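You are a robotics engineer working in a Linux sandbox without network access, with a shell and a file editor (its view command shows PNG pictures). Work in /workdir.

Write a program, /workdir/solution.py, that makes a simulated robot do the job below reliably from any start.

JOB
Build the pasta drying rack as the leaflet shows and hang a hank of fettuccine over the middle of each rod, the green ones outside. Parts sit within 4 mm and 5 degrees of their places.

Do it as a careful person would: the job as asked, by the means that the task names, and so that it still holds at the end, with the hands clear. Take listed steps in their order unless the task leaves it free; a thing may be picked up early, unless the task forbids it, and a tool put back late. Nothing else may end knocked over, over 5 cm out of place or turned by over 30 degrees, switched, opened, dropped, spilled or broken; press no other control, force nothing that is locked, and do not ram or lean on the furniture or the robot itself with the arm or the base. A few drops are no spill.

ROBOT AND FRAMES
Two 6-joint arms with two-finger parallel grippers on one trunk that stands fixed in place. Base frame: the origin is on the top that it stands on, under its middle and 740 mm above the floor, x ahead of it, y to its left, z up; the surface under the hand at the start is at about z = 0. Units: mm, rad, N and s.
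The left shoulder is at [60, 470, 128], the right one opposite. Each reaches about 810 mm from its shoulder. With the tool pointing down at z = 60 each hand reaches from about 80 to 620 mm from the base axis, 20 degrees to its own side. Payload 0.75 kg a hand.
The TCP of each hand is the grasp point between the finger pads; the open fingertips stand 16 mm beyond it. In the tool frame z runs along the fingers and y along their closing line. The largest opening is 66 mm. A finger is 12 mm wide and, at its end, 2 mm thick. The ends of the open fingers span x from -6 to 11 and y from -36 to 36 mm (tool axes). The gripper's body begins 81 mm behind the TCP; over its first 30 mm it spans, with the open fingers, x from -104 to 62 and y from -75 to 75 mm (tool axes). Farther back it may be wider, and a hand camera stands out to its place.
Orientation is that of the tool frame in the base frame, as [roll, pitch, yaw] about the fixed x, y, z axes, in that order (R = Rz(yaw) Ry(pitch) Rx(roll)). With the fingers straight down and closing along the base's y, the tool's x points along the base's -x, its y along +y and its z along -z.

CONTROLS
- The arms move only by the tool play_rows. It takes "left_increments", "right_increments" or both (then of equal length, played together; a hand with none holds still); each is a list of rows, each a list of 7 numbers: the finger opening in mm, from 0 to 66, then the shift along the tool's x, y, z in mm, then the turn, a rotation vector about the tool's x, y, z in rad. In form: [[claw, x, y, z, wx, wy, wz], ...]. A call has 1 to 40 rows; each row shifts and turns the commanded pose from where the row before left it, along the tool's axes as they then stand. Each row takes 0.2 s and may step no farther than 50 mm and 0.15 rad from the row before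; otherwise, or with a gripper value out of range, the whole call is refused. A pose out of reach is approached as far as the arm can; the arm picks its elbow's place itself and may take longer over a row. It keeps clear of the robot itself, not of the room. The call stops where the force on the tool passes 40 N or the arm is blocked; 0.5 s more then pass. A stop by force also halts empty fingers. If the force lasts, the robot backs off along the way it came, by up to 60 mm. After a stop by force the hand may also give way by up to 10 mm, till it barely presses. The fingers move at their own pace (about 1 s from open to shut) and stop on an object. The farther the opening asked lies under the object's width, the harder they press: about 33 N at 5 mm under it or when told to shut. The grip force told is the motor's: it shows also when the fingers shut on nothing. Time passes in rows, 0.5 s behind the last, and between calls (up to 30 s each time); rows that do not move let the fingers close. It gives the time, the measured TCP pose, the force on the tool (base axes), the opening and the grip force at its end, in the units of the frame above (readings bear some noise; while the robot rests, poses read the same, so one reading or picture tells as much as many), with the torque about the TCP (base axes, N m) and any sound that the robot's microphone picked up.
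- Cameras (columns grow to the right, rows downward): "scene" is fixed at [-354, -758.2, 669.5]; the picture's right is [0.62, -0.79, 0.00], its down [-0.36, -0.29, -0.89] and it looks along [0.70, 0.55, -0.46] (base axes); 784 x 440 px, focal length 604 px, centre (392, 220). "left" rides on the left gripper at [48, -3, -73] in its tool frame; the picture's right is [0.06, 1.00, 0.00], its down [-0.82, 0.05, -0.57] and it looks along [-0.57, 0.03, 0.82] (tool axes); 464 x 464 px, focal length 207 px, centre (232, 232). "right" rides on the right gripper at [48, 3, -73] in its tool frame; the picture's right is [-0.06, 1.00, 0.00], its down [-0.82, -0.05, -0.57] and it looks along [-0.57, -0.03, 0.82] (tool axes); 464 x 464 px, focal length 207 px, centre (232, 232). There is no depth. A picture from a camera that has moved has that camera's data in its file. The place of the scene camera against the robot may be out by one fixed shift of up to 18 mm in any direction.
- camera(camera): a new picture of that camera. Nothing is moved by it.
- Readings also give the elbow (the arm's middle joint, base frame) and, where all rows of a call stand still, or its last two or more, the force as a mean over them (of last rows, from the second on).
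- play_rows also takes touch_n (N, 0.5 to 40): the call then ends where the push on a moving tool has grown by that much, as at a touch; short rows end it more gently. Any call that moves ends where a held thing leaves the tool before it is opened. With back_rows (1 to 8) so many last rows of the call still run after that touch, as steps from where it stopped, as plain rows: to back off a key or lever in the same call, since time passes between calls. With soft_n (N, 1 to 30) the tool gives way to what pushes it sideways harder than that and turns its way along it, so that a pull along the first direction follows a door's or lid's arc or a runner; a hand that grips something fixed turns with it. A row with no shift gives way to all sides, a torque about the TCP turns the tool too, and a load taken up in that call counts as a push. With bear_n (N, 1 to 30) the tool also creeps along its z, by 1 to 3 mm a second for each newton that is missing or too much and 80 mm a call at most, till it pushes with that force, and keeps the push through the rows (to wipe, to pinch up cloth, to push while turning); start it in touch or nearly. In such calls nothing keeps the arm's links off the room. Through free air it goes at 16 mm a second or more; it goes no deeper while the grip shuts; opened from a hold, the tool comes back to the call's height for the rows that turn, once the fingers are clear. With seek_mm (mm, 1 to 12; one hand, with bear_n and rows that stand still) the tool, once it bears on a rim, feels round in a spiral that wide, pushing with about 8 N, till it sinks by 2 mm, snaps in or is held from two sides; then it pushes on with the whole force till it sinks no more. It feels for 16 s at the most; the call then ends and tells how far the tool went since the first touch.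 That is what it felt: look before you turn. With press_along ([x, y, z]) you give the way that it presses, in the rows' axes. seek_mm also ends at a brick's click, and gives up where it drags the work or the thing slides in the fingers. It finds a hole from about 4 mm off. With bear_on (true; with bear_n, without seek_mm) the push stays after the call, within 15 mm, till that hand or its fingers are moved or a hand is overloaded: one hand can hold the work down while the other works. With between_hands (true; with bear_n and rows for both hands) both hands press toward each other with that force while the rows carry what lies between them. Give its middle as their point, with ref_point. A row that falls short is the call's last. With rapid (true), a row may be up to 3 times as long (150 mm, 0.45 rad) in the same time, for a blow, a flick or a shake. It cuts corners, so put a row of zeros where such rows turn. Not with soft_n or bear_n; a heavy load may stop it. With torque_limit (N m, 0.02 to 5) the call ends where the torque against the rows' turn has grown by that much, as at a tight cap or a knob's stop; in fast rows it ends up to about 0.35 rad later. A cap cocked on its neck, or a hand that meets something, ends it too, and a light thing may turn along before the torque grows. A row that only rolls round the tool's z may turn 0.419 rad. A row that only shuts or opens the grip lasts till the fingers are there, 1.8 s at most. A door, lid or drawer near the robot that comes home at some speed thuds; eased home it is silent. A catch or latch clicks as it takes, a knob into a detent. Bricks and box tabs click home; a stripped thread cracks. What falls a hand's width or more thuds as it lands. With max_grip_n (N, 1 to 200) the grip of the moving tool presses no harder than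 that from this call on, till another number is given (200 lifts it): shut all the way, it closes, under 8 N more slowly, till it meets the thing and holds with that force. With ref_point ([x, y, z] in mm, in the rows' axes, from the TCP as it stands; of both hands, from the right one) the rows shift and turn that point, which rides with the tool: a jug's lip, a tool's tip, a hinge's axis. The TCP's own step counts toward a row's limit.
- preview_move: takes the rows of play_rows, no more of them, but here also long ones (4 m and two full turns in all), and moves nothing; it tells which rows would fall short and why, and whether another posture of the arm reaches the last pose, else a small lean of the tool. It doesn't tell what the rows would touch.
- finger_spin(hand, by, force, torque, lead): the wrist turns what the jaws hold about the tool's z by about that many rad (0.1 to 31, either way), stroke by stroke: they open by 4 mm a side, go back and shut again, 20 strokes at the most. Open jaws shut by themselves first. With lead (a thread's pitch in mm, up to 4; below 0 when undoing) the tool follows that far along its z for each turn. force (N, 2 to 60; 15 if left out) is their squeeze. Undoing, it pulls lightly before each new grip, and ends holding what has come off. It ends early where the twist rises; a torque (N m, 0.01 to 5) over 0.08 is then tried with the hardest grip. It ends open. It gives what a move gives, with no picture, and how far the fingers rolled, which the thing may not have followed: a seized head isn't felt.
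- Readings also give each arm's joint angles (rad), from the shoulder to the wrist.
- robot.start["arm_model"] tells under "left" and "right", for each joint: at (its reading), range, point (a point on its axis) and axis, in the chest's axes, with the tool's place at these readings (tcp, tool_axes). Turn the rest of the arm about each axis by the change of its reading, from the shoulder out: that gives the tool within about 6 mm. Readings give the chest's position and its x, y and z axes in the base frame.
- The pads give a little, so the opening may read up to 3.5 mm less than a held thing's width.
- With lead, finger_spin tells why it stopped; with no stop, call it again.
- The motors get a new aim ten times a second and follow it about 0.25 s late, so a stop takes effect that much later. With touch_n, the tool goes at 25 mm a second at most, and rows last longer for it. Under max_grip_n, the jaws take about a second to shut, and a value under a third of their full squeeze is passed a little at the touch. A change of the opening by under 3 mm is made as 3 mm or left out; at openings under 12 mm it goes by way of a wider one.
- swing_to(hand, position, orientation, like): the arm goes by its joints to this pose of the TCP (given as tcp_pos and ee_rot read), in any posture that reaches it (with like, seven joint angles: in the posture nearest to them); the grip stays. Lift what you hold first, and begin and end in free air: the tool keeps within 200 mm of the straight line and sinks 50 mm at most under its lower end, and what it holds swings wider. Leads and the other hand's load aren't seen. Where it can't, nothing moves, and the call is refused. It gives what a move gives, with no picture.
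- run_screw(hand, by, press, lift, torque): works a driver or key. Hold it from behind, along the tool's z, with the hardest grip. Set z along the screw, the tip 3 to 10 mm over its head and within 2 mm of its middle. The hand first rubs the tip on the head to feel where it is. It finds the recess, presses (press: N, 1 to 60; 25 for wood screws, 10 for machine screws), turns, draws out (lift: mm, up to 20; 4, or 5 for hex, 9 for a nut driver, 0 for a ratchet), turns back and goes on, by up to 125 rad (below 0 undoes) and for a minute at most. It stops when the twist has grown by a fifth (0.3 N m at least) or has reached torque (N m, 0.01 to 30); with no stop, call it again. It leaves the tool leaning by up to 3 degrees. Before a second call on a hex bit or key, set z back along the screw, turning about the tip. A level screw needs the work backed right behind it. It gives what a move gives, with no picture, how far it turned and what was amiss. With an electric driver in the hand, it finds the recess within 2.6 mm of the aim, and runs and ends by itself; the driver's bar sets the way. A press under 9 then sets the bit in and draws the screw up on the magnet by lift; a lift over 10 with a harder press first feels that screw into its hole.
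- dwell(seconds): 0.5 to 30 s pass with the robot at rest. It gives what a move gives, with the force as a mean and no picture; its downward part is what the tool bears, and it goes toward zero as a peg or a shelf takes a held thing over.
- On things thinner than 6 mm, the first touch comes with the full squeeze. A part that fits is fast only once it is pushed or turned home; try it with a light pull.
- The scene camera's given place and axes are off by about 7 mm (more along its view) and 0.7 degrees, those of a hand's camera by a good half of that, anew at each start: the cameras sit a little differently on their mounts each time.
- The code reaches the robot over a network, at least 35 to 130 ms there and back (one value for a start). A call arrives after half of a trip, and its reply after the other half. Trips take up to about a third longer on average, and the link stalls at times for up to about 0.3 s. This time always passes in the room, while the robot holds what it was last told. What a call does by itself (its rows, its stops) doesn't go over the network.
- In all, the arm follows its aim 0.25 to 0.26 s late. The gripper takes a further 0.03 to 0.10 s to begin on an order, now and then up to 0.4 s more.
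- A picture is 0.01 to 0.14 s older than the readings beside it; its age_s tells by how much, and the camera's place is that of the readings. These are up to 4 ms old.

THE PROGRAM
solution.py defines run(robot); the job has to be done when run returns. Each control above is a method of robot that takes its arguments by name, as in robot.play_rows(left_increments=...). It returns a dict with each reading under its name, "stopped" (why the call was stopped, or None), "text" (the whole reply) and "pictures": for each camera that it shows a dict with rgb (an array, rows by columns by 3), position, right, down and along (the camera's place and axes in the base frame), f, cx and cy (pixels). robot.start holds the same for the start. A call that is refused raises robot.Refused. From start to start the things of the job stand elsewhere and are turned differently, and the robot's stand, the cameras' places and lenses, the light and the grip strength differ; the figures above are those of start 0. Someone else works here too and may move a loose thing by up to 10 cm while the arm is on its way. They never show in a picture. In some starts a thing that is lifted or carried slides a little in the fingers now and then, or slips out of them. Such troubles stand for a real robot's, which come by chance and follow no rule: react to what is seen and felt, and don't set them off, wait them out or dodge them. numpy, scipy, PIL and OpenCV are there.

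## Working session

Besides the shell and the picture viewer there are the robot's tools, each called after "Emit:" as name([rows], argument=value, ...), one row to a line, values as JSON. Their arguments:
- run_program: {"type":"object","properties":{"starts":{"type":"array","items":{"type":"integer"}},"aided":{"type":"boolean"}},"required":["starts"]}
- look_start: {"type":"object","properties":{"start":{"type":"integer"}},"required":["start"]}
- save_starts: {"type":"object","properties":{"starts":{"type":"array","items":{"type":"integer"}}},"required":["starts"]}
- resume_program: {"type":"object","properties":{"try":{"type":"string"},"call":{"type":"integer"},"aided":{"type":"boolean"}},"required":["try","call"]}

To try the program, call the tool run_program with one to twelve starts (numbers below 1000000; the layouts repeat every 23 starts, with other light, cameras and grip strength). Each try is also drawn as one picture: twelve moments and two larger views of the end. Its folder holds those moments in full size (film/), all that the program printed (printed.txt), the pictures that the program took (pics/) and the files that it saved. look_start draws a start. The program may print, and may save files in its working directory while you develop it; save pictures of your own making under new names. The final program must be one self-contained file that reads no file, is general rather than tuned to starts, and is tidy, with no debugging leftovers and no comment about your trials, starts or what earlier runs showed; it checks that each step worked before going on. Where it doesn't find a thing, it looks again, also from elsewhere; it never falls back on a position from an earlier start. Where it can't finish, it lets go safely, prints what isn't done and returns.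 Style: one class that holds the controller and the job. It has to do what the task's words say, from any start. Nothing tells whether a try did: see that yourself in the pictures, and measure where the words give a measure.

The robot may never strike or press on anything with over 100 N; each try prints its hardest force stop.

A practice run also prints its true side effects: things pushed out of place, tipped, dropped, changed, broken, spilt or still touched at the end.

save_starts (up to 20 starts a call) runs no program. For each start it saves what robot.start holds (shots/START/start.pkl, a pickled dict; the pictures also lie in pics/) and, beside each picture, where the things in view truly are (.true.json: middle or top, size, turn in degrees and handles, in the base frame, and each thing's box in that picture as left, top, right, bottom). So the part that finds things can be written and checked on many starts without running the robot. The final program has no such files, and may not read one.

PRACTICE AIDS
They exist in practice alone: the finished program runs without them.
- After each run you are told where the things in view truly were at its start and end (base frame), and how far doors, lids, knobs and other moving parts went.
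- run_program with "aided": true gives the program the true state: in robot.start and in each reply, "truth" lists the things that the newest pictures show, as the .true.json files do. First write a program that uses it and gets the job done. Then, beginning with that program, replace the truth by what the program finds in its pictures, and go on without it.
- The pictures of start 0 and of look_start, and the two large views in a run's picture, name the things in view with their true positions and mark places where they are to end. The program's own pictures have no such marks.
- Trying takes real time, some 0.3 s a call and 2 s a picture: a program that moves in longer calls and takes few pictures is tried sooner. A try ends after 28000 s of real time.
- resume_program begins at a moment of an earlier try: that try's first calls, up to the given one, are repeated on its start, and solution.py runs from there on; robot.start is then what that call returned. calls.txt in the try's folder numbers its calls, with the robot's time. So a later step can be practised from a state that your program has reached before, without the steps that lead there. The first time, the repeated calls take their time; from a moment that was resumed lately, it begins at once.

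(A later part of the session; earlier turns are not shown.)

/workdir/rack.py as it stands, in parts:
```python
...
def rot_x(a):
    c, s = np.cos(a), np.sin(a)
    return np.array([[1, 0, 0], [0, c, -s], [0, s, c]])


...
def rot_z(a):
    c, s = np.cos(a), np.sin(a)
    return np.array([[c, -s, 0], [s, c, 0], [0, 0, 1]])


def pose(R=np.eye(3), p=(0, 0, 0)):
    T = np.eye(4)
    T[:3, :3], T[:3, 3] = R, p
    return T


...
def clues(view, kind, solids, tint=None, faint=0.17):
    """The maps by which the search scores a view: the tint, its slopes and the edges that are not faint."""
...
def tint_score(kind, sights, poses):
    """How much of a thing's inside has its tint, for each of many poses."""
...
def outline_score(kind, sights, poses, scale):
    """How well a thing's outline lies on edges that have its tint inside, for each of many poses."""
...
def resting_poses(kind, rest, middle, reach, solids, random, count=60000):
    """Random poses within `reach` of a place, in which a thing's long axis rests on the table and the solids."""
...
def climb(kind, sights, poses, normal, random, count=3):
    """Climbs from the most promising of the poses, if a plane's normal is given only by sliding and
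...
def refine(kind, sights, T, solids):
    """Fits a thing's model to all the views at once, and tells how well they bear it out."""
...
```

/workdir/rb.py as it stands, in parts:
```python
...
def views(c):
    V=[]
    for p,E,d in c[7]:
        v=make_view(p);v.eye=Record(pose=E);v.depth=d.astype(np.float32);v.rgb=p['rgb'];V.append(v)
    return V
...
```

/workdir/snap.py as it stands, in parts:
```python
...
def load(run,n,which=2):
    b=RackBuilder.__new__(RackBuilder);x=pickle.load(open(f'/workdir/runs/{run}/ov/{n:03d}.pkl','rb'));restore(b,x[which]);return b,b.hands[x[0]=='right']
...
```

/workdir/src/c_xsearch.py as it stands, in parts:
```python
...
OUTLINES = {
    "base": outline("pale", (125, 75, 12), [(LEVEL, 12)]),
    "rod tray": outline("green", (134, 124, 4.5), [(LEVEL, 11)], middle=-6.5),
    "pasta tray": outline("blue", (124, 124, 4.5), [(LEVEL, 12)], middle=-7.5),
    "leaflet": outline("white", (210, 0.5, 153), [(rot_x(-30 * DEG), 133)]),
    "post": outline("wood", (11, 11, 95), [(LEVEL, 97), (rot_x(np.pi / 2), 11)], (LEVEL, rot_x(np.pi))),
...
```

```bash
cd /workdir && cat > lb2.py <<'E'
from rb import *
C=pickle.load(open('lb.pkl','rb'))
def cands(c,seed):
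    V=views([0]*7+[c[4]]);kind='leaflet';rng=np.random.default_rng(seed);S=[clues(v,kind,c[3]) for v in V]
    poses=resting_poses(kind,OUTLINES[kind].rests[0],c[2][:3,3]+250*X,200,[],rng)
    F=[refine(kind,S,T,c[3]) for T in climb(kind,S,poses,Z,rng,8)]
    F+=[refine(kind,S,pose(rot_z(-np.pi/2)@rot_x(-30*DEG),c[1]-17*X),c[3])]
    for f in F: print('  ',ypr(f.pose),'m%.2f q%.2f s%.0f t%.2f o%.2f'%(f.merit,f.quality,f.support,tint_score(kind,S,f.pose[None])[0],outline_score(kind,S,f.pose[None],0)[0]))
    return V,S
if __name__=='__main__':
  for c in C:
    if c[0][-3:] in('236','210'): print(c[0],c[1]);V,S=cands(c,0);cv2.imwrite(f'v/l{c[0][-3:]}.jpg',np.vstack([np.hstack([v.rgb[...,::-1] for v in V]),np.hstack([np.dstack([s.tint*255]*3) for s in S])]))
E
python3 lb2.py; python3 -c "
import cv2,numpy as np
cv2.imwrite('v/a.jpg',cv2.resize(np.hstack([cv2.imread('v/l236.jpg'),cv2.imread('v/l210.jpg')]),None,fx=.6,fy=.6))"
```

```text
035_start210 [ 610. -430.  133.]
   (591,-443,131 y-92 t30) m1.33 q0.93 s69 t0.46 o2.31
   (589,-446,134 y-92 t31) m1.32 q0.92 s65 t0.46 o2.37
   (591,-443,131 y-92 t30) m1.33 q0.93 s69 t0.45 o2.31
   (588,-558,131 y-91 t31) m1.33 q0.93 s67 t0.37 o1.63
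   (594,-357,132 y-92 t31) m1.12 q0.72 s33 t0.45 o1.59
   (594,-340,133 y-92 t31) m1.15 q0.78 s43 t0.39 o1.50
   (589,-530,132 y-91 t32) m1.14 q0.75 s38 t0.48 o1.48
   (598,-240,134 y-93 t32) m1.09 q0.72 s26 t0.33 o1.36
   (591,-443,131 y-92 t30) m1.33 q0.93 s69 t0.46 o2.32
037_start236 [ 614. -326.  133.]
   (592,-328,133 y-91 t30) m1.21 q0.81 s45 t0.47 o2.41
   (592,-328,132 y-90 t30) m1.20 q0.80 s43 t0.46 o2.41
   (592,-328,133 y-91 t30) m1.21 q0.81 s45 t0.47 o2.41
   (598,-231,133 y-92 t31) m1.02 q0.64 s24 t0.46 o1.44
   (594,-435,129 y-91 t30) m1.17 q0.81 s37 t0.45 o1.39
   (601,-176,134 y-93 t32) m0.86 q0.55 s6 t0.30 o1.26
   (572,-289,133 y-107 t29) m0.94 q0.57 s6 t0.49 o1.57
   (598,-218,134 y-91 t32) m1.03 q0.66 s28 t0.44 o1.38
   (592,-328,133 y-91 t30) m1.21 q0.81 s45 t0.47 o2.42[ WARN:0@4.111] global loadsave.cpp:1063 imwrite_ Unsupported depth image for selected encoder is fallbacked to CV_8U.
```

View /workdir/v/a.jpg

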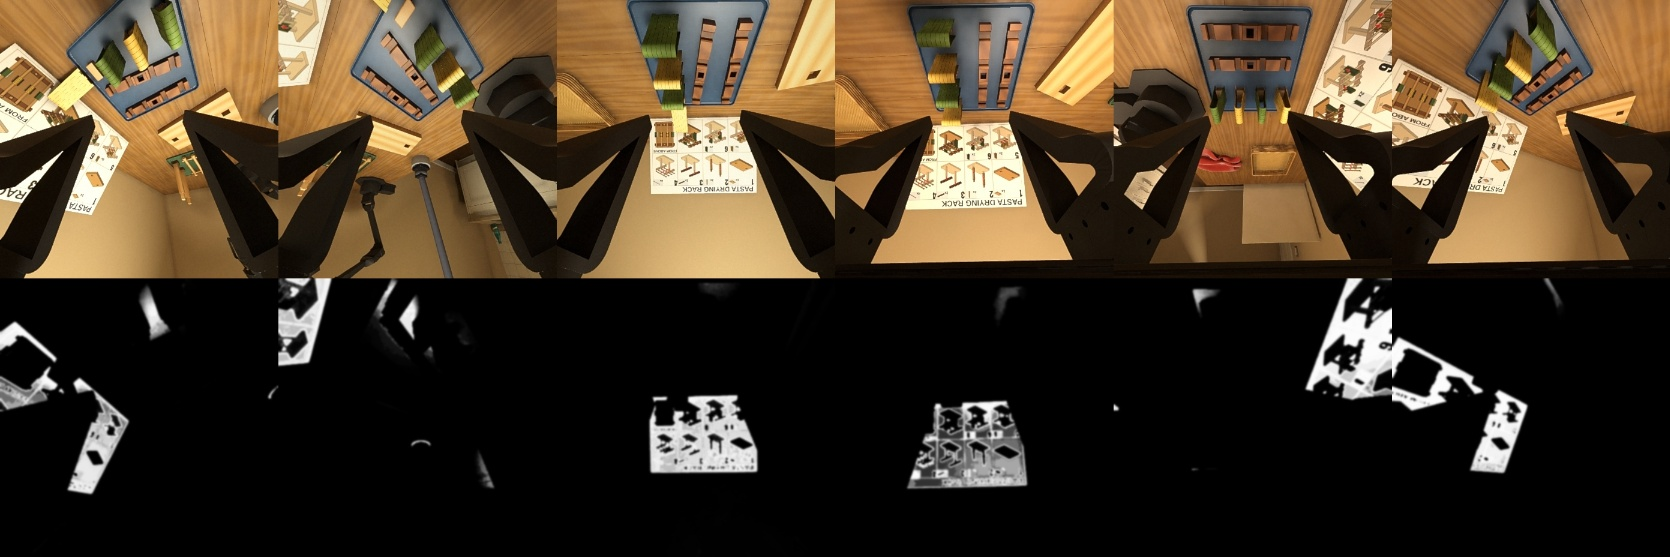

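```bash
cd /workdir && cat >> src/c_xsearch.py <<'E'


def search_leaflet(views, solids, near, reach, random):
    """The best pose for the leaflet, which faces the robot. Lines in its print pass for edges,
    so its outline alone decides."""
    sights = [clues(view, "leaflet", solids) for view in views]
    poses = resting_poses("leaflet", OUTLINES["leaflet"].rests[0], near, reach + 100, [], random)
    best = climb("leaflet", sights, poses[poses[:, 0, 1] > 0.7], Z, random)[0]
    fit = refine("leaflet", sights, best, solids)
    fit.merit = fit.quality * outline_score("leaflet", sights, fit.pose[None], 0)[0] / 1.5
    return fit
E
sh build.sh; cat > lb3.py <<'E'
from rb import *
C=pickle.load(open(sys.argv[2] if len(sys.argv)>2 else 'lb.pkl','rb'))
for c in C[int(sys.argv[1])::2]:
    V=views([0]*7+[c[4]]);F=[search_leaflet(V,c[3],c[2][:3,3]+250*X,130,np.random.default_rng(s)) for s in range(2)]
    t=c[1] if c[1] is not None else F[0].pose[:3,3]+17*X
    print(c[0][-3:],*['%.0f,%.0f,%.0f:%.2f'%(*(f.pose[:2,3]+[17,0]-t[:2]),np.degrees(np.arctan2(f.pose[1,0],f.pose[0,0]))+90,f.merit) for f in F],end=' | ',flush=True)
E
(timeout 570 python3 lb3.py 0 > o1.txt & timeout 570 python3 lb3.py 1 > o2.txt; wait); cat o1.txt o2.txt
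```

```text
115 2,-6,1:1.22 2,-6,1:1.22 | 117 2,-1,-1:1.62 2,-1,-1:1.62 | 119 -5,-4,2:1.19 -5,-4,2:1.19 | 121 -6,0,-1:1.30 -6,0,-1:1.30 | 123 -9,8,-0:1.50 -9,8,-0:1.51 | 125 0,0,1:1.41 0,-0,1:1.41 | 130 -13,8,3:1.35 -13,8,3:1.35 | 132 1,-16,-2:1.58 1,-16,-2:1.58 | 134 10,-6,2:1.19 10,-6,2:1.19 | 136 -1,12,1:1.58 -1,12,1:1.58 | 144 -3,-8,-2:1.40 -3,-8,-2:1.40 | 146 -9,-3,-1:1.37 -9,-3,-1:1.37 | 148 0,0,0:1.35 0,-0,0:1.35 | 150 6,-10,-3:1.53 6,-10,-3:1.53 | 152 2,2,-1:1.46 2,2,-1:1.46 | 154 -1,4,0:1.57 -1,4,0:1.57 | 156 2,-4,-0:1.36 2,-4,-0:1.36 | 158 -9,0,0:1.41 -9,0,0:1.42 | 160 -4,3,-1:1.55 -4,3,-1:1.55 | 162 -6,18,-0:1.50 -6,18,-0:1.50 | 201 4,-20,-3:1.53 4,-20,-3:1.53 | 203 6,-7,0:1.38 6,-7,0:1.38 | 205 -1,10,-1:1.32 -1,11,-1:1.32 | 207 -1,3,0:1.47 -1,3,0:1.47 | 209 5,-7,-2:1.30 5,-7,-2:1.30 | 211 -6,-1,2:1.40 -6,-1,2:1.39 | 234 -3,7,-0:1.26 -3,7,-0:1.25 | 239 0,0,-1:1.46 -0,-0,-1:1.47 | 243 1,15,1:1.36 1,15,1:1.36 | 116 -6,16,-0:1.37 -6,16,-0:1.37 | 118 -6,-11,-1:1.52 -6,-11,-1:1.52 | 120 -5,26,4:1.55 -5,26,4:1.55 | 122 -4,-3,-3:1.47 -4,-3,-3:1.47 | 124 0,0,1:1.54 0,0,1:1.54 | 127 7,-18,-4:1.42 7,-18,-4:1.42 | 131 -3,2,-0:1.59 -3,2,-0:1.59 | 133 -0,-1,-0:1.43 -0,-1,-0:1.43 | 135 -8,2,1:1.53 -8,2,1:1.53 | 138 -4,-8,-0:1.56 -4,-8,-0:1.55 | 145 -6,0,-3:1.53 -6,0,-3:1.53 | 147 0,0,-0:1.57 0,-0,-0:1.58 | 149 -1,2,-0:1.55 -1,2,-0:1.55 | 151 4,3,-1:1.18 4,3,-1:1.18 | 153 -10,1,2:1.58 -10,1,2:1.59 | 155 4,-23,-3:1.45 4,-23,-3:1.46 | 157 10,0,2:1.28 10,0,2:1.28 | 159 -1,4,-0:1.30 -1,5,-0:1.30 | 161 -4,-4,-1:1.45 -4,-4,-1:1.45 | 200 -3,5,-0:1.54 -3,5,-0:1.54 | 202 -3,-13,-0:1.40 -3,-13,-0:1.40 | 204 -10,-2,-0:1.63 -10,-2,-0:1.63 | 206 -1,-2,-2:1.49 -1,-2,-2:1.48 | 208 -6,14,-2:1.37 -6,14,-2:1.37 | 210 -4,-16,-2:1.45 -4,-16,-2:1.45 | 216 0,0,1:1.51 0,0,1:1.51 | 236 -5,-2,-1:1.30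 -5,-2,-1:1.30 | 241 -5,12,0:1.55 -5,12,0:1.55 | 
```

```bash
cd /workdir && awk '$1>=395' runs/037_start241/log.txt | grep -E "PICK|held|SETD|INSERT|TROUB|END|truth spin|SURVEY" | cut -c1-150; grep -o "le([^)]*)" runs/037_start241/log.txt | head -1
```

```text
400 PICK green hank r w22 l15 c0.0+0.0 at [ 354. -368.   60.] t 699.8 cpu 174
409 held 21.4 [ 1.5  0.3  2.2  0.2 -1.1  0.3]
409 SETDOWN r w22 l14 c0.0+0.0 at [ 251. -502.   55.] (251,-502,55 y-136 t0)
417      truth spinach fettuccine hank [254.0, -502.0, 55.0] -136.0 0
417 PICK green hank r w50M l58 c3.9+0.0 at [ 253. -501.   57.] t 735.0 cpu 193
428 held 48.1 [ 0.4 -0.2  1.3 -0.3 -0.6  0.2]
428 SETDOWN r w50M l60 c0.6+0.0 at [ 448. -487.   55.] (448,-487,55 y21 t0)
437      truth spinach fettuccine hank [452.0, -489.0, 55.0] 21.0 0
437 PICK green hank r w50 l60 c2.8+0.0 at [ 449. -487.   57.] t 791.0 cpu 206
445 held 48.1 [ 0.1 -0.9  1.9  0.1  0.1  0.4]
445 SETDOWN r w50 l60 c2.8+0.0 at [ 349. -273.   59.] (349,-273,59 y-179 t0)
454      truth spinach fettuccine hank [351.0, -273.0, 59.0] -180.0 0
454 PICK green hank r w22 l15 c0.0+0.0 at [ 235. -363.   61.] t 829.0 cpu 224
462 held 21.4 [ 1.1 -0.7 -0.  -1.1 -0.8  0.1]
462 SETDOWN r w22 l14 c0.3+2.0 at [490. -74.  55.] (490,-74,55 y-7 t0)
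470      truth spinach fettuccine hank [489.0, -74.0, 55.0] -7.0 0
470 PICK green hank l w50 l74f c3.1+0.4 at [490. -72.  56.] t 875.1 cpu 230
479 held 48.2 [-0.3  1.2  0.1 -0.2  0.2 -0.1]
479 INSERT l w50 l75f c3.1+2.9 at [310.  49. 154.] swing [0. 0.]
505      truth spinach fettuccine hank [311.0, 47.0, 143.0] -26.0 0
506 END [-0.9  0.2 -0.6  0.3 -0.1  0.2] (310,50,143 y-26 t0)
506 PICK green hank r w22 l1 c0.4+0.0 at [ 350. -273.   60.] t 919.1 cpu 235
515 held 21.1 [ 1.8 -0.4  1.7 -1.1 -0.   0.7]
515 INSERT r w22 l1 c1.1+0.3 at [239. -94. 144.] swing [18.  0.]
573 END [-0.1 -0.6  0.5 -0.9  0.2  1. ] (239,-95,145 y-25 t1)
le(592,-376,133 y-90 t30)
```

```bash
cd /workdir && wc -l src/*.py && cat src/c_xsearch.py && cat src/e_find.py
```

```text
   252 src/a_geom.py
   246 src/b_arm.py
   160 src/c_vision.py
   328 src/c_xsearch.py
   509 src/d_core.py
   183 src/e_find.py
   204 src/f_plan.py
   384 src/g_job.py
  2266 total


# ---------------------------------------------------------------- searching

# Each colour as a line in the plane of (log red/green, log green/blue), along which light moves it.
TINTS = {"wood": [(0.07, 0.36), (0.33, 0.53), (0.55, 1.0)], "red": [(0.24, 0.17), (0.56, 0.55)],
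         "yellow": [(0.02, 0.45), (0.18, 0.68), (0.42, 1.15)], "leaf": [(-0.15, 0.65), (0.02, 0.92)],
         "green": [(-0.2, 0.45), (-0.04, 0.15)], "blue": [(-0.3, -0.27), (-0.03, -0.04)],
         "white": [(0.02, 0.04), (0.12, 0.22)]}


def outline(tint, half, rests, flips=(np.eye(3),), middle=0.0):
    """What the search knows of a thing: its colour, the cuboid round it, the (turn, height) in which it can
    rest, and the turns that map the cuboid, but not the thing, onto itself."""
    half = np.array(half, float)
    points, along, faces = [], [], []
    for a, b, c in ((0, 1, 2), (1, 2, 0), (2, 0, 1)):
        count = int(np.clip(half[a] / 12, 1, 7))
        for t in (np.arange(count) + 0.5) / count * 2 - 1:
            for u, v in ((1, 1), (1, -1), (-1, 1), (-1, -1)):
                axis = np.eye(3)
                points.append((t * axis[a] + u * axis[b] + v * axis[c]) * half)
                along.append(axis[a])
                faces.append([u * axis[b], v * axis[c]])
    inner = np.stack(np.meshgrid(*[np.linspace(-0.8, 0.8, int(np.clip(h / 20, 2, 5))) * h if h > 20 else [0]
                                   for h in half]), -1).reshape(-1, 3)
    return Record(tint=tint, half=half, rests=rests, flips=flips, points=np.array(points) + middle * Z,
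                  along=np.array(along), faces=np.array(faces), inner=inner + middle * Z)


SURE = 0.97
LEVEL = np.eye(3)
HANK_RESTS = [(LEVEL, 55), (rot_x(np.pi / 2), 12), (rot_y(np.pi / 2), 25)]
OUTLINES = {
    "base": outline("pale", (125, 75, 12), [(LEVEL, 12)]),
    "rod tray": outline("green", (134, 124, 4.5), [(LEVEL, 11)], middle=-6.5),
    "pasta tray": outline("blue", (124, 124, 4.5), [(LEVEL, 12)], middle=-7.5),
    "leaflet": outline("white", (210, 0.5, 153), [(rot_x(-30 * DEG), 133)]),
    "post": outline("wood", (11, 11, 95), [(LEVEL, 97), (rot_x(np.pi / 2), 11)], (LEVEL, rot_x(np.pi))),
    "bar": outline("red", (12, 98, 13), [(LEVEL, 13), (rot_x(np.pi / 2), 98)],
                   [rot_y(a * np.pi / 2) for a in range(4)]),
    "rod": outline("pale", (121, 5, 5), [(LEVEL, 9)]),
    "yellow hank": outline("yellow", (25, 10, 53), HANK_RESTS, (LEVEL, rot_x(np.pi))),
    "green hank": outline("leaf", (25, 10, 53), HANK_RESTS, (LEVEL, rot_x(np.pi)))}


def tint_map(view, tint):
    """How well each pixel has the tint. "Pale" is wood that is brighter than the table;
    it turns yellow where it is overexposed."""
    grid = np.stack(np.meshgrid(*[np.arange(-0.6, 1.6, 0.02)] * 2, indexing="ij"), -1)
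    near = {name: np.exp(-norm(grid[:, :, None] - np.vstack([np.linspace(a, b, 12) for a, b in zip(line, line[1:])]),
                               axis=-1).min(-1) / 0.025) for name, line in TINTS.items()}
    level = np.log(cv2.GaussianBlur(view.image, (0, 0), 0.8) + 8)
    cell = np.clip(np.rint((0.6 - np.diff(level, axis=2)) / 0.02), 0, len(grid) - 1).astype(int)
    light = level[..., 1] - np.median(level[view.depth > 0, 1]) - 0.05

    def share(name):
        return (near[name] / (sum(near.values()) + np.exp(-8)))[cell[..., 0], cell[..., 1]]

    if tint == "pale":
        found = (share("wood") + share("yellow") * (view.image[..., 0] > 245)) * np.clip(light / 0.5, 0, 1)
    else:
        found = share(tint) * (np.clip(light / 0.2, 0, 1) if tint == "white" else 1)
    return (found * (view.depth > 0)).astype(np.float32)


def corners_of(lo, hi):
    return np.stack(np.meshgrid(*zip(lo, hi)), -1).reshape(-1, 3)


def unexplained(view, solids):
    """Zero on the narrow boxes of the (boxes, pose) solids, and along the edges of the broad ones."""
    mask = np.ones(view.depth.shape, np.float32)
    for boxes, T in solids:
        for lo, hi in boxes:
            corners = apply(inverse(view.eye.pose) @ T, corners_of(lo, hi))
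            if corners[:, 2].min() > 5:
                pixels = np.rint(project(view, corners)).astype(np.int32)
                cv2.polylines(mask, pixels[[(a, a | b) for a in range(8) for b in (1, 2, 4)], :], False, 0, 3)
                if np.median(hi - lo) < 55:
                    cv2.fillConvexPoly(mask, cv2.convexHull(pixels), 0)
    return mask


def clues(view, kind, solids, tint=None, faint=0.17):
    """The maps by which the search scores a view: the tint, its slopes and the edges that are not faint."""
    mask, tint = unexplained(view, solids), tint_map(view, tint or OUTLINES[kind].tint)
    rim = cv2.erode(mask * (view.depth > 0), np.ones((3, 3)))
    slopes = [cv2.Sobel(tint, -1, *order, scale=2.5 / 8) * rim for order in ((1, 0), (0, 1))]
    edges = np.clip(view.maps[0].astype(np.float32) - faint, 0, 0.2) * 2.5 * rim
    scales = [Record(slopes=np.array([cv2.GaussianBlur(m, (0, 0), blur) * blur for m in slopes], np.float16),
                     edges=np.array([cv2.GaussianBlur(m, (0, 0), 0.8 * blur) * blur for m in edges], np.float16))
              for blur in (4.0, 1.5)]
    return Record(view=view, tint=cv2.GaussianBlur(tint * mask, (0, 0), 1.5), scales=scales,
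                  weight=0.4 + 0.6 * mask, back=inverse(view.eye.pose))


def in_batches(score):
    """Has a function score many poses a few at a time, which bounds the memory that it takes."""
    def batched(kind, sights, poses, *more):
        return np.concatenate([score(kind, sights, poses[i:i + 1000], *more) for i in range(0, len(poses), 1000)])
    return batched


@in_batches
def tint_score(kind, sights, poses):
    """How much of a thing's inside has its tint, for each of many poses."""
    total, count = 0, 0.35 * len(OUTLINES[kind].inner)
    for sight in sights:
        M = (sight.back @ poses).astype(np.float32)
        points = OUTLINES[kind].inner.astype(np.float32) @ M[:, :3, :3].transpose(0, 2, 1) + M[:, None, :3, 3]
        seen = in_view(sight.view, points)
        total = total + (seen * lookup(sight.view, sight.tint, project(sight.view, points))).sum(1)
        count = count + seen.sum(1)
    return total / count


@in_batches
def outline_score(kind, sights, poses, scale):
    """How well a thing's outline lies on edges that have its tint inside, for each of many poses."""
    form = OUTLINES[kind]
    total, count = 0, 0.25 * len(form.points)
    for sight in sights:
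        view, maps, M = sight.view, sight.scales[scale], sight.back @ poses
        R, p = M[:, :3, :3].transpose(0, 2, 1), M[:, None, :3, 3]
        eye = -(p @ M[:, :3, :3])[:, 0]
        facing = np.einsum("nfi,ki->knf", form.faces, eye) > np.einsum("nfi,ni->nf", form.faces, form.points)
        k, n = np.nonzero(facing[..., 0] != facing[..., 1])
        points, along = (form.points @ R + p)[k, n], (form.along @ R)[k, n]
        seen = in_view(view, points)
        k, points, along = k[seen], points[seen], along[seen]
        pixels = project(view, points)
        normals = unit(project(view, points + along) - pixels)[:, ::-1] * [-1, 1]
        normals *= np.sign((normals * (project(view, p[k, 0]) - pixels)).sum(1))[:, None]
        inward = (lookup(view, maps.slopes, pixels, slice(None)).T * normals).sum(1)
        evidence = 2 * lookup(view, maps.edges, pixels, direction_bins(normals)) + inward
        total = total + np.bincount(k, evidence, len(M))
        count = count + np.bincount(k, lookup(view, sight.weight, pixels), len(M))
    return total / count + 0.4 * tint_score(kind, sights, poses)


def motions(twists):
    T = np.tile(np.eye(4), (len(twists), 1, 1))
    T[:, :3, :3], T[:, :3, 3] = Rotation.from_rotvec(twists[:, 3:]).as_matrix(), twists[:, :3]
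    return T


def heights_under(points, solids, ceiling, margin):
    """The height, at each point of the table, of the solids within the margin that stay under the ceiling."""
    tops = [apply(T, corners_of(lo - margin * (1 - abs(T[2, :3])), hi + margin * (1 - abs(T[2, :3]))))
            for boxes, T in solids for lo, hi in boxes]
    relief = np.zeros((1000, 1000), np.float32)
    for corners in sorted(tops, key=lambda corners: corners[:, 2].max()):
        if corners[:, 2].max() < ceiling:
            cv2.fillConvexPoly(relief, cv2.convexHull((corners[:, :2] / 2 + 500).astype(np.int32)), corners[:, 2].max())
    cells = np.clip(points / 2 + 500, 0, 999).astype(np.int16)
    return relief[cells[..., 1], cells[..., 0]]


def resting_poses(kind, rest, middle, reach, solids, random, count=60000):
    """Random poses within `reach` of a place, in which a thing's long axis rests on the table and the solids."""
    turn, height = rest
    half = OUTLINES[kind].half
    at = np.c_[middle[:2] + random.uniform(-1, 1, (count, 2)) * reach, np.full(count, height)]
    poses = motions(np.c_[at, np.outer(random.uniform(-np.pi, np.pi, count), Z)]) @ pose(turn)
    axis, stations = poses[:, :3, half.argmax()], np.linspace(-1, 1, 12) * half.max()
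    spine = at[:, None, :2] + axis[:, None, :2] * stations[:, None]
    under = np.vstack([heights_under(some, solids, ceiling, half.min() / 2)
                       for ceiling, some in zip((10, 45, 250), np.split(spine, 3))])
    lift, slope = np.zeros((2, count))
    for a, b in product(range(6), range(6, 12)):
        rise = (under[:, b] - under[:, a]) / (stations[b] - stations[a])
        there = under[:, a] - rise * stations[a]
        lift, slope = np.maximum(there, lift), np.where(there > lift, rise, slope)
    tilts = Rotation.from_rotvec(np.cross(axis, Z) * np.arctan(slope)[:, None]).as_matrix()
    poses[:, :3, :3] = tilts @ poses[:, :3, :3]
    poses[:, 2, 3] += lift
    return poses


def aslant(kind, poses, random):
    """The poses tilted and raised at random, as if the thing lay on something unknown."""
    slant = random.random((len(poses), 1))
    tilt = random.normal(size=(len(poses), 3)) * [1, 1, 0] * slant * 20 / OUTLINES[kind].half.max()
    poses = poses.copy()
    poses[:, :3, :3] = Rotation.from_rotvec(tilt).as_matrix() @ poses[:, :3, :3]
    poses[:, 2, 3] += 40 * slant[:, 0] * random.random(len(poses))
    return poses


def leaders(kind, poses, scores, count):
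    """The poses with the best scores, but only one for each place and direction."""
    poses = poses[np.argsort(-scores)]
    axis = poses[:, :3, OUTLINES[kind].half.argmax()]
    cells = np.c_[poses[:, :3, 3] // 25, np.rint(4 * axis * np.sign(axis[:, :1] + 1e-9))]
    return poses[np.sort(np.unique(cells, axis=0, return_index=True)[1])[:count]]


def climb(kind, sights, poses, normal, random, count=3):
    """Climbs from the most promising of the poses, if a plane's normal is given only by sliding and
    turning in that plane; gives the best few that differ."""
    half = OUTLINES[kind].half
    steps = np.r_[3 + 0.06 * half, np.minimum(6 / np.maximum(np.roll(half, 1), np.roll(half, 2)), 0.25)]
    poses = poses[np.argsort(-tint_score(kind, sights, poses) - 0.2 * random.random(len(poses)))[:10000]]
    scores = outline_score(kind, sights, poses, 0)
    for stage in range(14):
        poses = leaders(kind, poses, scores, int(300 * 0.7 ** stage) + 50)
        size = (len(poses), 16, 6)
        twists = random.normal(size=size) * steps * 0.85 ** stage * (random.random(size) < 0.6)
        twists[:, 0] = 0
        if normal is not None:
            up = (normal @ poses[:, :3, :3])[:, None]
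            twists[..., :3] -= up * (twists[..., :3] * up).sum(-1, keepdims=True)
            twists[..., 3:] = up * (twists[..., 3:] * up).sum(-1, keepdims=True)
        tries = poses[:, None] @ motions(twists.reshape(-1, 6)).reshape(-1, 16, 4, 4)
        scores = outline_score(kind, sights, tries.reshape(-1, 4, 4), int(stage > 6)).reshape(-1, 16)
        poses, scores = tries[np.arange(len(tries)), scores.argmax(1)], scores.max(1)
    found = []
    for T in poses[np.argsort(-scores)]:
        if all(norm(T[:3, 3] - U[:3, 3]) > 8 or abs(T[:3, half.argmax()] @ U[:3, half.argmax()]) < 0.98 for U in found):
            found.append(T)
    return found[:count]


def refine(kind, sights, T, solids):
    """Fits a thing's model to all the views at once, and tells how well they bear it out."""
    floor = np.diag(np.repeat([0.7, 0.01], 3) ** 2)
    for level in (3.0, 1.5, 0.6):
        doubt = np.diag(np.repeat([level, level / 70], 3) ** 2)
        fits = [fit for s in sights if (fit := fit_edges(s.view, MODELS[kind], s.back @ T, doubt,
                                                        [(boxes, s.back @ U) for boxes, U in solids]))]
        information, evidence = np.linalg.inv(4 * doubt), np.zeros(6)
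        for fit in fits:
            damping = np.linalg.inv(np.eye(6) + fit.information @ floor)
            information, evidence = information + damping @ fit.information, evidence + damping @ fit.evidence
        T = T @ motion(np.linalg.solve(information, evidence))
    quality = sum(fit.quality * fit.count for fit in fits) / (sum(fit.count for fit in fits) + 8)
    return Record(pose=T, quality=quality, support=sum((fit.agree - 0.55).sum() for fit in fits),
                  merit=quality + 0.4 * min(outline_score(kind, sights, T[None], 1)[0], 1))


def edge_score(kind, sights, T):
    """How well the edges of a thing's model lie on edges."""
    total = 0
    for sight in sights:
        points, along, _ = edge_samples(sight.view, MODELS[kind], sight.back @ T, spacing=3.0)
        pixels, normals, _ = pixel_frames(sight.view, sight.back @ T, points, along)
        total += (lookup(sight.view, sight.view.maps[0], pixels, direction_bins(normals)) - 0.2).sum()
    return total


def slides(kind, T, step):
    """Poses along a thing's long axis."""
    return [T @ shift(by * np.eye(3)[OUTLINES[kind].half.argmax()]) for by in np.arange(-90, 91, step)]


def nearest_twin(kind, T, like):
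    return min((T @ twin for twin in twins(kind)), key=lambda U: norm(twist_between(like, U)[3:]))


def search_between_pads(kind, view, last, pads, random):
    """The best pose for a part that has slid and turned between the fingers' pads."""
    def slid(twist):
        return pads @ motion(twist) @ inverse(pads) @ last

    sights, size = [clues(view, kind, [])], np.array([20, 0, 20, 0, 0.45, 0])
    twists = random.normal(size=(2500, 6)) * size
    for stage in range(3):
        best = np.array(sorted(twists, key=lambda twist: -edge_score(kind, sights, slid(twist)))[:12])
        twists = np.vstack([best, np.repeat(best, 40, 0) + random.normal(size=(480, 6)) * size * 0.2 * 0.5 ** stage])
    turned = max((refine(kind, sights, slid(twist), []) for twist in best), key=lambda fit: fit.support)
    return max((refine(kind, sights, T, []) for T in slides(kind, turned.pose, 5)), key=lambda fit: fit.quality)


def search(kind, views, solids, last, reach, random, seated=()):
    """The best pose for a thing within `reach` of its last one. That one and the `seated` ones have the benefit
    of the doubt. A post that lies catches the light, and has to be told from the grain of the base."""
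    form = OUTLINES[kind]
    upright = [clues(view, kind, solids) for view in views]
    lying = [clues(view, kind, solids, "pale", 0.3) for view in views] if kind == "post" else upright

    def verify(T, benefit):
        sights = upright if abs(T[2, 2]) > 0.7 else lying
        fit = max((refine(kind, sights, T @ pose(R), solids) for R in form.flips),
                  key=lambda fit: fit.support * (1 + 0.2 * fit.pose[2, 2]))
        fit.benefit = benefit
        fit.merit += benefit + (T is not last) * 0.4 * min(tint_score(kind, sights, fit.pose[None])[0] / 0.1 - 1, 0)
        return fit

    likely, starts = [last, *seated], []
    for T in seated:
        along_seat = [T @ shift(by * X) for by in range(-60, 61, 4)]
        likely += sorted(along_seat, key=lambda U: -edge_score(kind, upright, U))[:3]
    for rest in form.rests if reach else ():
        poses = resting_poses(kind, rest, last[:3, 3], reach, solids if kind in FITS else [], random)
        starts += climb(kind, lying if rest[1] < 30 else upright, poses, Z, random, 8)
        if kind in FITS and rest[1] < 30:
            starts += climb(kind, lying, aslant(kind, poses, random), None, random, 8)
    best = max([verify(T, 0.1) for T in likely] + [verify(T, 0) for T in starts], key=lambda fit: fit.merit)
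    slid = verify(max(slides(kind, best.pose, 1.5), key=lambda T: edge_score(kind, upright, T)), best.benefit)
    return slid if slid.merit > best.merit + 0.02 else best


def search_tray(kind, view, near, random):
    """The best pose for a tray in one view from a camera whose own pose is but roughly known,
    turned so that its parts fit best."""
    sights = [clues(view, kind, [])]
    part_sights = {name: [clues(view, name, [])] for name in dict(KITS[kind])}
    level, starts = resting_poses(kind, OUTLINES[kind].rests[0], near, 220, [], random), []
    for _ in range(3):
        starts += climb(kind, sights, shift(-10 * Z) @ aslant(kind, level, random), None, random, 2)
    fits = [refine(kind, sights, T @ pose(rot_z(turn * np.pi / 2)), []) for T in starts for turn in range(4)]
    for fit in fits:
        fit.kind = kind
        fit.kit = np.mean([refine(name, part_sights[name], fit.pose @ shift(at), []).merit for name, at in KITS[kind]])
        fit.merit *= tilt_of(fit.pose) < 12 * DEG
    return max(fits, key=lambda fit: fit.merit + fit.kit)


def search_leaflet(views, solids, near, reach, random):
    """The best pose for the leaflet, which faces the robot. Lines in its print pass for edges,
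    so its outline alone decides."""
    sights = [clues(view, "leaflet", solids) for view in views]
    poses = resting_poses("leaflet", OUTLINES["leaflet"].rests[0], near, reach + 100, [], random)
    best = climb("leaflet", sights, poses[poses[:, 0, 1] > 0.7], Z, random)[0]
    fit = refine("leaflet", sights, best, solids)
    fit.merit = fit.quality * outline_score("leaflet", sights, fit.pose[None], 0)[0] / 1.5
    return fit

    # ------------------------------------------------------------ finding things

    def overlook(self, hand, point, reach, views, beside=0 * Z):
        """Looks down on a point from about that far, from a side unlike those of the earlier
        views and at right angles to the direction `beside`, and adds the new view to them."""
        options, ranges = [], (1, 1.2, max(1.3, 280 / reach))
        for azimuth, lean, far in product(np.arange(0, 360, 15) * DEG, (5, 15, 25, 40), ranges):
            T = pose(rot_z(azimuth) @ rot_y((180 - lean) * DEG), point) @ shift(-reach * far * Z)
            q = solve(hand.shoulder, T)
            if q is not None:
                side = unit((T @ hand.mount)[:3, 3] - point)
                alike = sum(np.exp(-(norm(side - unit(view.eye.pose[:3, 3] - point)) / 0.4) ** 2) for view in views)
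                cost = strain(q) + abs(lean - 15) / 40 + 2 * far + 2 * alike - 2 * norm(np.cross(side, beside)[2])
                options.append((cost + 0.2 * self.random.random(), q))
        self.park(self.other(hand))
        hand.claw = 66.0
        gap = self.clearance_now(hand)
        clear = (q for _, q in sorted(options, key=lambda option: option[0]) if gap(q) > 22)
        if not any(self.travel(hand, q) for q in islice(clear, 4)):
            raise Trouble(f"the {hand.name} camera cannot get a view")
        views.append(self.look(hand, calibrate=True))

    def sight(self, hand, part, T, view):
        """Takes in that the hand's last view shows a part at what the estimate takes for pose T."""
        information = np.diag(np.repeat([5, 1.6 * DEG], 3) ** -2.0)
        fit = Record(information=information, evidence=information @ twist_between(self.where(part), T))
        self.update(self.sight_jacobian(hand, part), fit, np.zeros((6, 6)))
        part.lost, part.finder = False, hand
        self.measure_all(view, hand, [part])

    def add_level_part(self, kind, T):
        """Adds a thing that stands on the table, somewhere about pose T."""
        turn, height = OUTLINES[kind].rests[0]
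        T = level_pose([*T[:2, 3], height], T[:3, 0] * [1, 1, 0]) @ pose(turn)
        return self.add_part(kind, T, spread(T, 60, 0.4, 0.1, 15))

    @staticmethod
    def lie_over(ground, points):
        return (np.abs(apply(inverse(ground.pose), points)[..., :2]) < OUTLINES[ground.kind].half[:2]).all()

    def ground_at(self, T):
        """The base or tray that a part at pose T lies on, if any."""
        for part in self.parts:
            if part.kind in ("base", *KITS) and not part.lost and self.lie_over(part, T[:3, 3]):
                return part
        return None

    def vacancies(self, part):
        """The seats that a part may have fallen into; a hank may land on any rod."""
        return [seat for seat in self.seats()
                if seat.kind.split()[-1] == part.kind.split()[-1] and (seat.part is None or seat.part is part)
                and all(support.part for support in seat.supports)]

    def seat_holding(self, part, T):
        """The seat that holds a part at pose T, if any."""
        for seat in self.vacancies(part):
            goal = self.seat_pose(seat)
            aside = apply(inverse(goal), T[:3, 3]) / [60 if part.kind.endswith("hank") else 8, 8, 8]
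            if norm(aside) < 1 and turn_between(part.kind, goal, nearest_twin(part.kind, T, goal)) < 10 * DEG:
                return seat
        return None

    def recognise(self, part, views, reach, least=SURE):
        """Searches the views for a part, and starts its estimate anew where it is found."""
        last = self.where(part)
        part.lost = True
        known = [(BOARD if other is self.base else other.shape.boxes, self.where(other))
                 for other in self.parts if not other.lost and other.ground is not part]
        seated = [self.seat_pose(seat) for seat in self.vacancies(part)]
        found = search(part.kind, views, known, last, reach, self.random, seated)
        if found.merit < least:
            return False
        T = nearest_twin(part.kind, found.pose, last)
        T = level_pose(T[:3, 3], T[:3, 0]) if part.kind == "rod" else T
        part.lost, part.doubts, seat = False, 0, self.seat_holding(part, T)
        if norm(T[:3, 3] - last[:3, 3]) < 4 and turn_between(part.kind, last, T) < 4 * DEG and seat is part.seat:
            return True
        if part.kind not in FITS:
            T = level_pose([*T[:2, 3], last[2, 3]], T[:3, 0] * [1, 1, 0]) @ pose(OUTLINES[part.kind].rests[0][0])
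            self.reset(part, T, spread(T, 5, 0.4, 0.1, 2))
        elif seat:
            T = nearest_twin(part.kind, T, self.seat_pose(seat))
            self.reset(part, T, spread(T, 3, 2, 2, 2), ground=self.base)
            self.lodge(part, seat, seat.kind == part.kind)
        else:
            self.reset(part, T, spread(T, 3, 3, 3, 3), ground=self.ground_at(T))
        return True

    def find(self, part):
        """Looks for a lost part round its last place from several sides, farther each time,
        and checks what it finds from nearer by."""
        last, small = self.where(part), part.kind in FITS
        place = last[:3, 3]
        hands = sorted((hand for hand in self.hands if not hand.load), key=lambda hand: norm(hand.shoulder - place))
        hand, views = hands[-(part.searches == 2)], []
        part.searches += 1
        height = 2 * max(height for _, height in OUTLINES[part.kind].rests) if small else 200
        for either in self.hands:
            self.withdraw(either, height + 50)
        self.floor = height
        for _ in range(3):
            self.overlook(hand, place * [1, 1, part.seat is not None], 290, views)
        if self.recognise(part, views, 60 + 70 * part.searches, SURE - 0.07 * small) and small:
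            sure = False
            try:
                for _ in range(2):
                    self.overlook(hand, self.where(part)[:3, 3], 170, views)
                sure = self.recognise(part, views[-3:], 15, SURE + 0.06)
            finally:
                if not sure:
                    self.reset(part, last, self.leeway(part))
                    part.lost = True
        self.floor = 0.0
        if part.lost:
            raise Trouble(f"a {part.kind} is not to be seen")
        self.measure_all(views[-1], hand, [part])
        part.searches = 0

    def survey_tray(self, hand, missing):
        """Finds the tray on a hand's side, and which of its parts lie in their places; so many may be missing."""
        place, views = np.array([330, 0.6 * hand.shoulder[1], 0]), []
        kinds = [kind for kind in KITS if all(part.kind != kind for part in self.parts)]
        for least in np.linspace(0.95, 0.7, 6):
            self.overlook(hand, place, 300, views)
            fits = [search_tray(kind, views[-1], place, self.random) for kind in kinds]
            found = max(fits, key=lambda fit: fit.merit + fit.kit)
            if found.merit > SURE:
                aimed, place = place, found.pose[:3, 3] * [1, 1, 0]
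                if found.kit > least and norm(place - aimed) < 50:
                    break
        else:
            raise Trouble(f"no tray is to be seen on the {hand.name}")
        tray, views = self.add_level_part(found.kind, found.pose), views[-1:]
        self.sight(hand, tray, found.pose, views[0])
        kit = [self.add_part(kind, tray.pose @ shift(at), spread(tray.pose, 1.5, 0.5, 0.7, 1), tray)
               for kind, at in KITS[tray.kind]]
        self.measure_all(views[0], hand, kit)
        for _ in range(3):
            self.overlook(hand, tray.pose[:3, 3], 290, views)
        unseen = sum(not self.recognise(part, views[1:], 0) for part in kit)
        if unseen > missing or not self.recognise(tray, views[1:], 0):
            raise Trouble(f"the pictures of the {tray.kind} do not agree")
        return tray, views[1:]

    def survey_base(self, hand, place):
        """Finds the base with one hand's camera; the second hand thereby learns the first one's frame."""
        views = []
        if self.base:
            self.base.lost = True
        for count in range(1, 8):
            self.overlook(hand, place, 290, views)
            if count >= 3:
                known = [(part.shape.boxes, self.where(part)) for part in self.parts if not part.lost]
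                near = self.base.pose if self.base else shift(place)
                found = search("base", views[-3:], known, near, 200, self.random)
                if found.merit - found.benefit > SURE:
                    self.base = self.base or self.add_level_part("base", found.pose)
                    return self.sight(hand, self.base, nearest_twin("base", found.pose, self.base.pose), views[-1])
        raise Trouble("the base is not to be seen")

    def survey(self, missing):
        """Finds the trays with their parts, the leaflet and the base."""
        self.clear_estimate()
        for hand in self.hands:
            self.look(hand, calibrate=True)
        fences, places = list(WALLS), []
        for hand in self.hands:
            tray, views = self.survey_tray(hand, missing)
            places.append(tray.pose[:3, 3])
            fences.append(fence((150, 900), tray.pose[1, 3] + np.sign(hand.shoulder[1]) * np.array([280, 900]), 70))
            if tray.kind == "pasta tray":
                leaflet = self.add_level_part("leaflet", pose(rot_z(-np.pi / 2), places[-1] + 250 * X))
                if self.recognise(leaflet, views, 200):
                    self.loosen(leaflet, spread(leaflet.pose, 20, 0, 0, 3))
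                    self.sight(hand, leaflet, leaflet.pose, views[-1])
                else:
                    leaflet.searches = np.inf
                    fences += self.fences
        for hand in self.hands[::-1]:
            self.survey_base(hand, self.base.pose[:3, 3] if self.base else np.mean(places, axis=0))
        self.floor, self.fences = 0.0, fences
        self.lay_out_seats()
```

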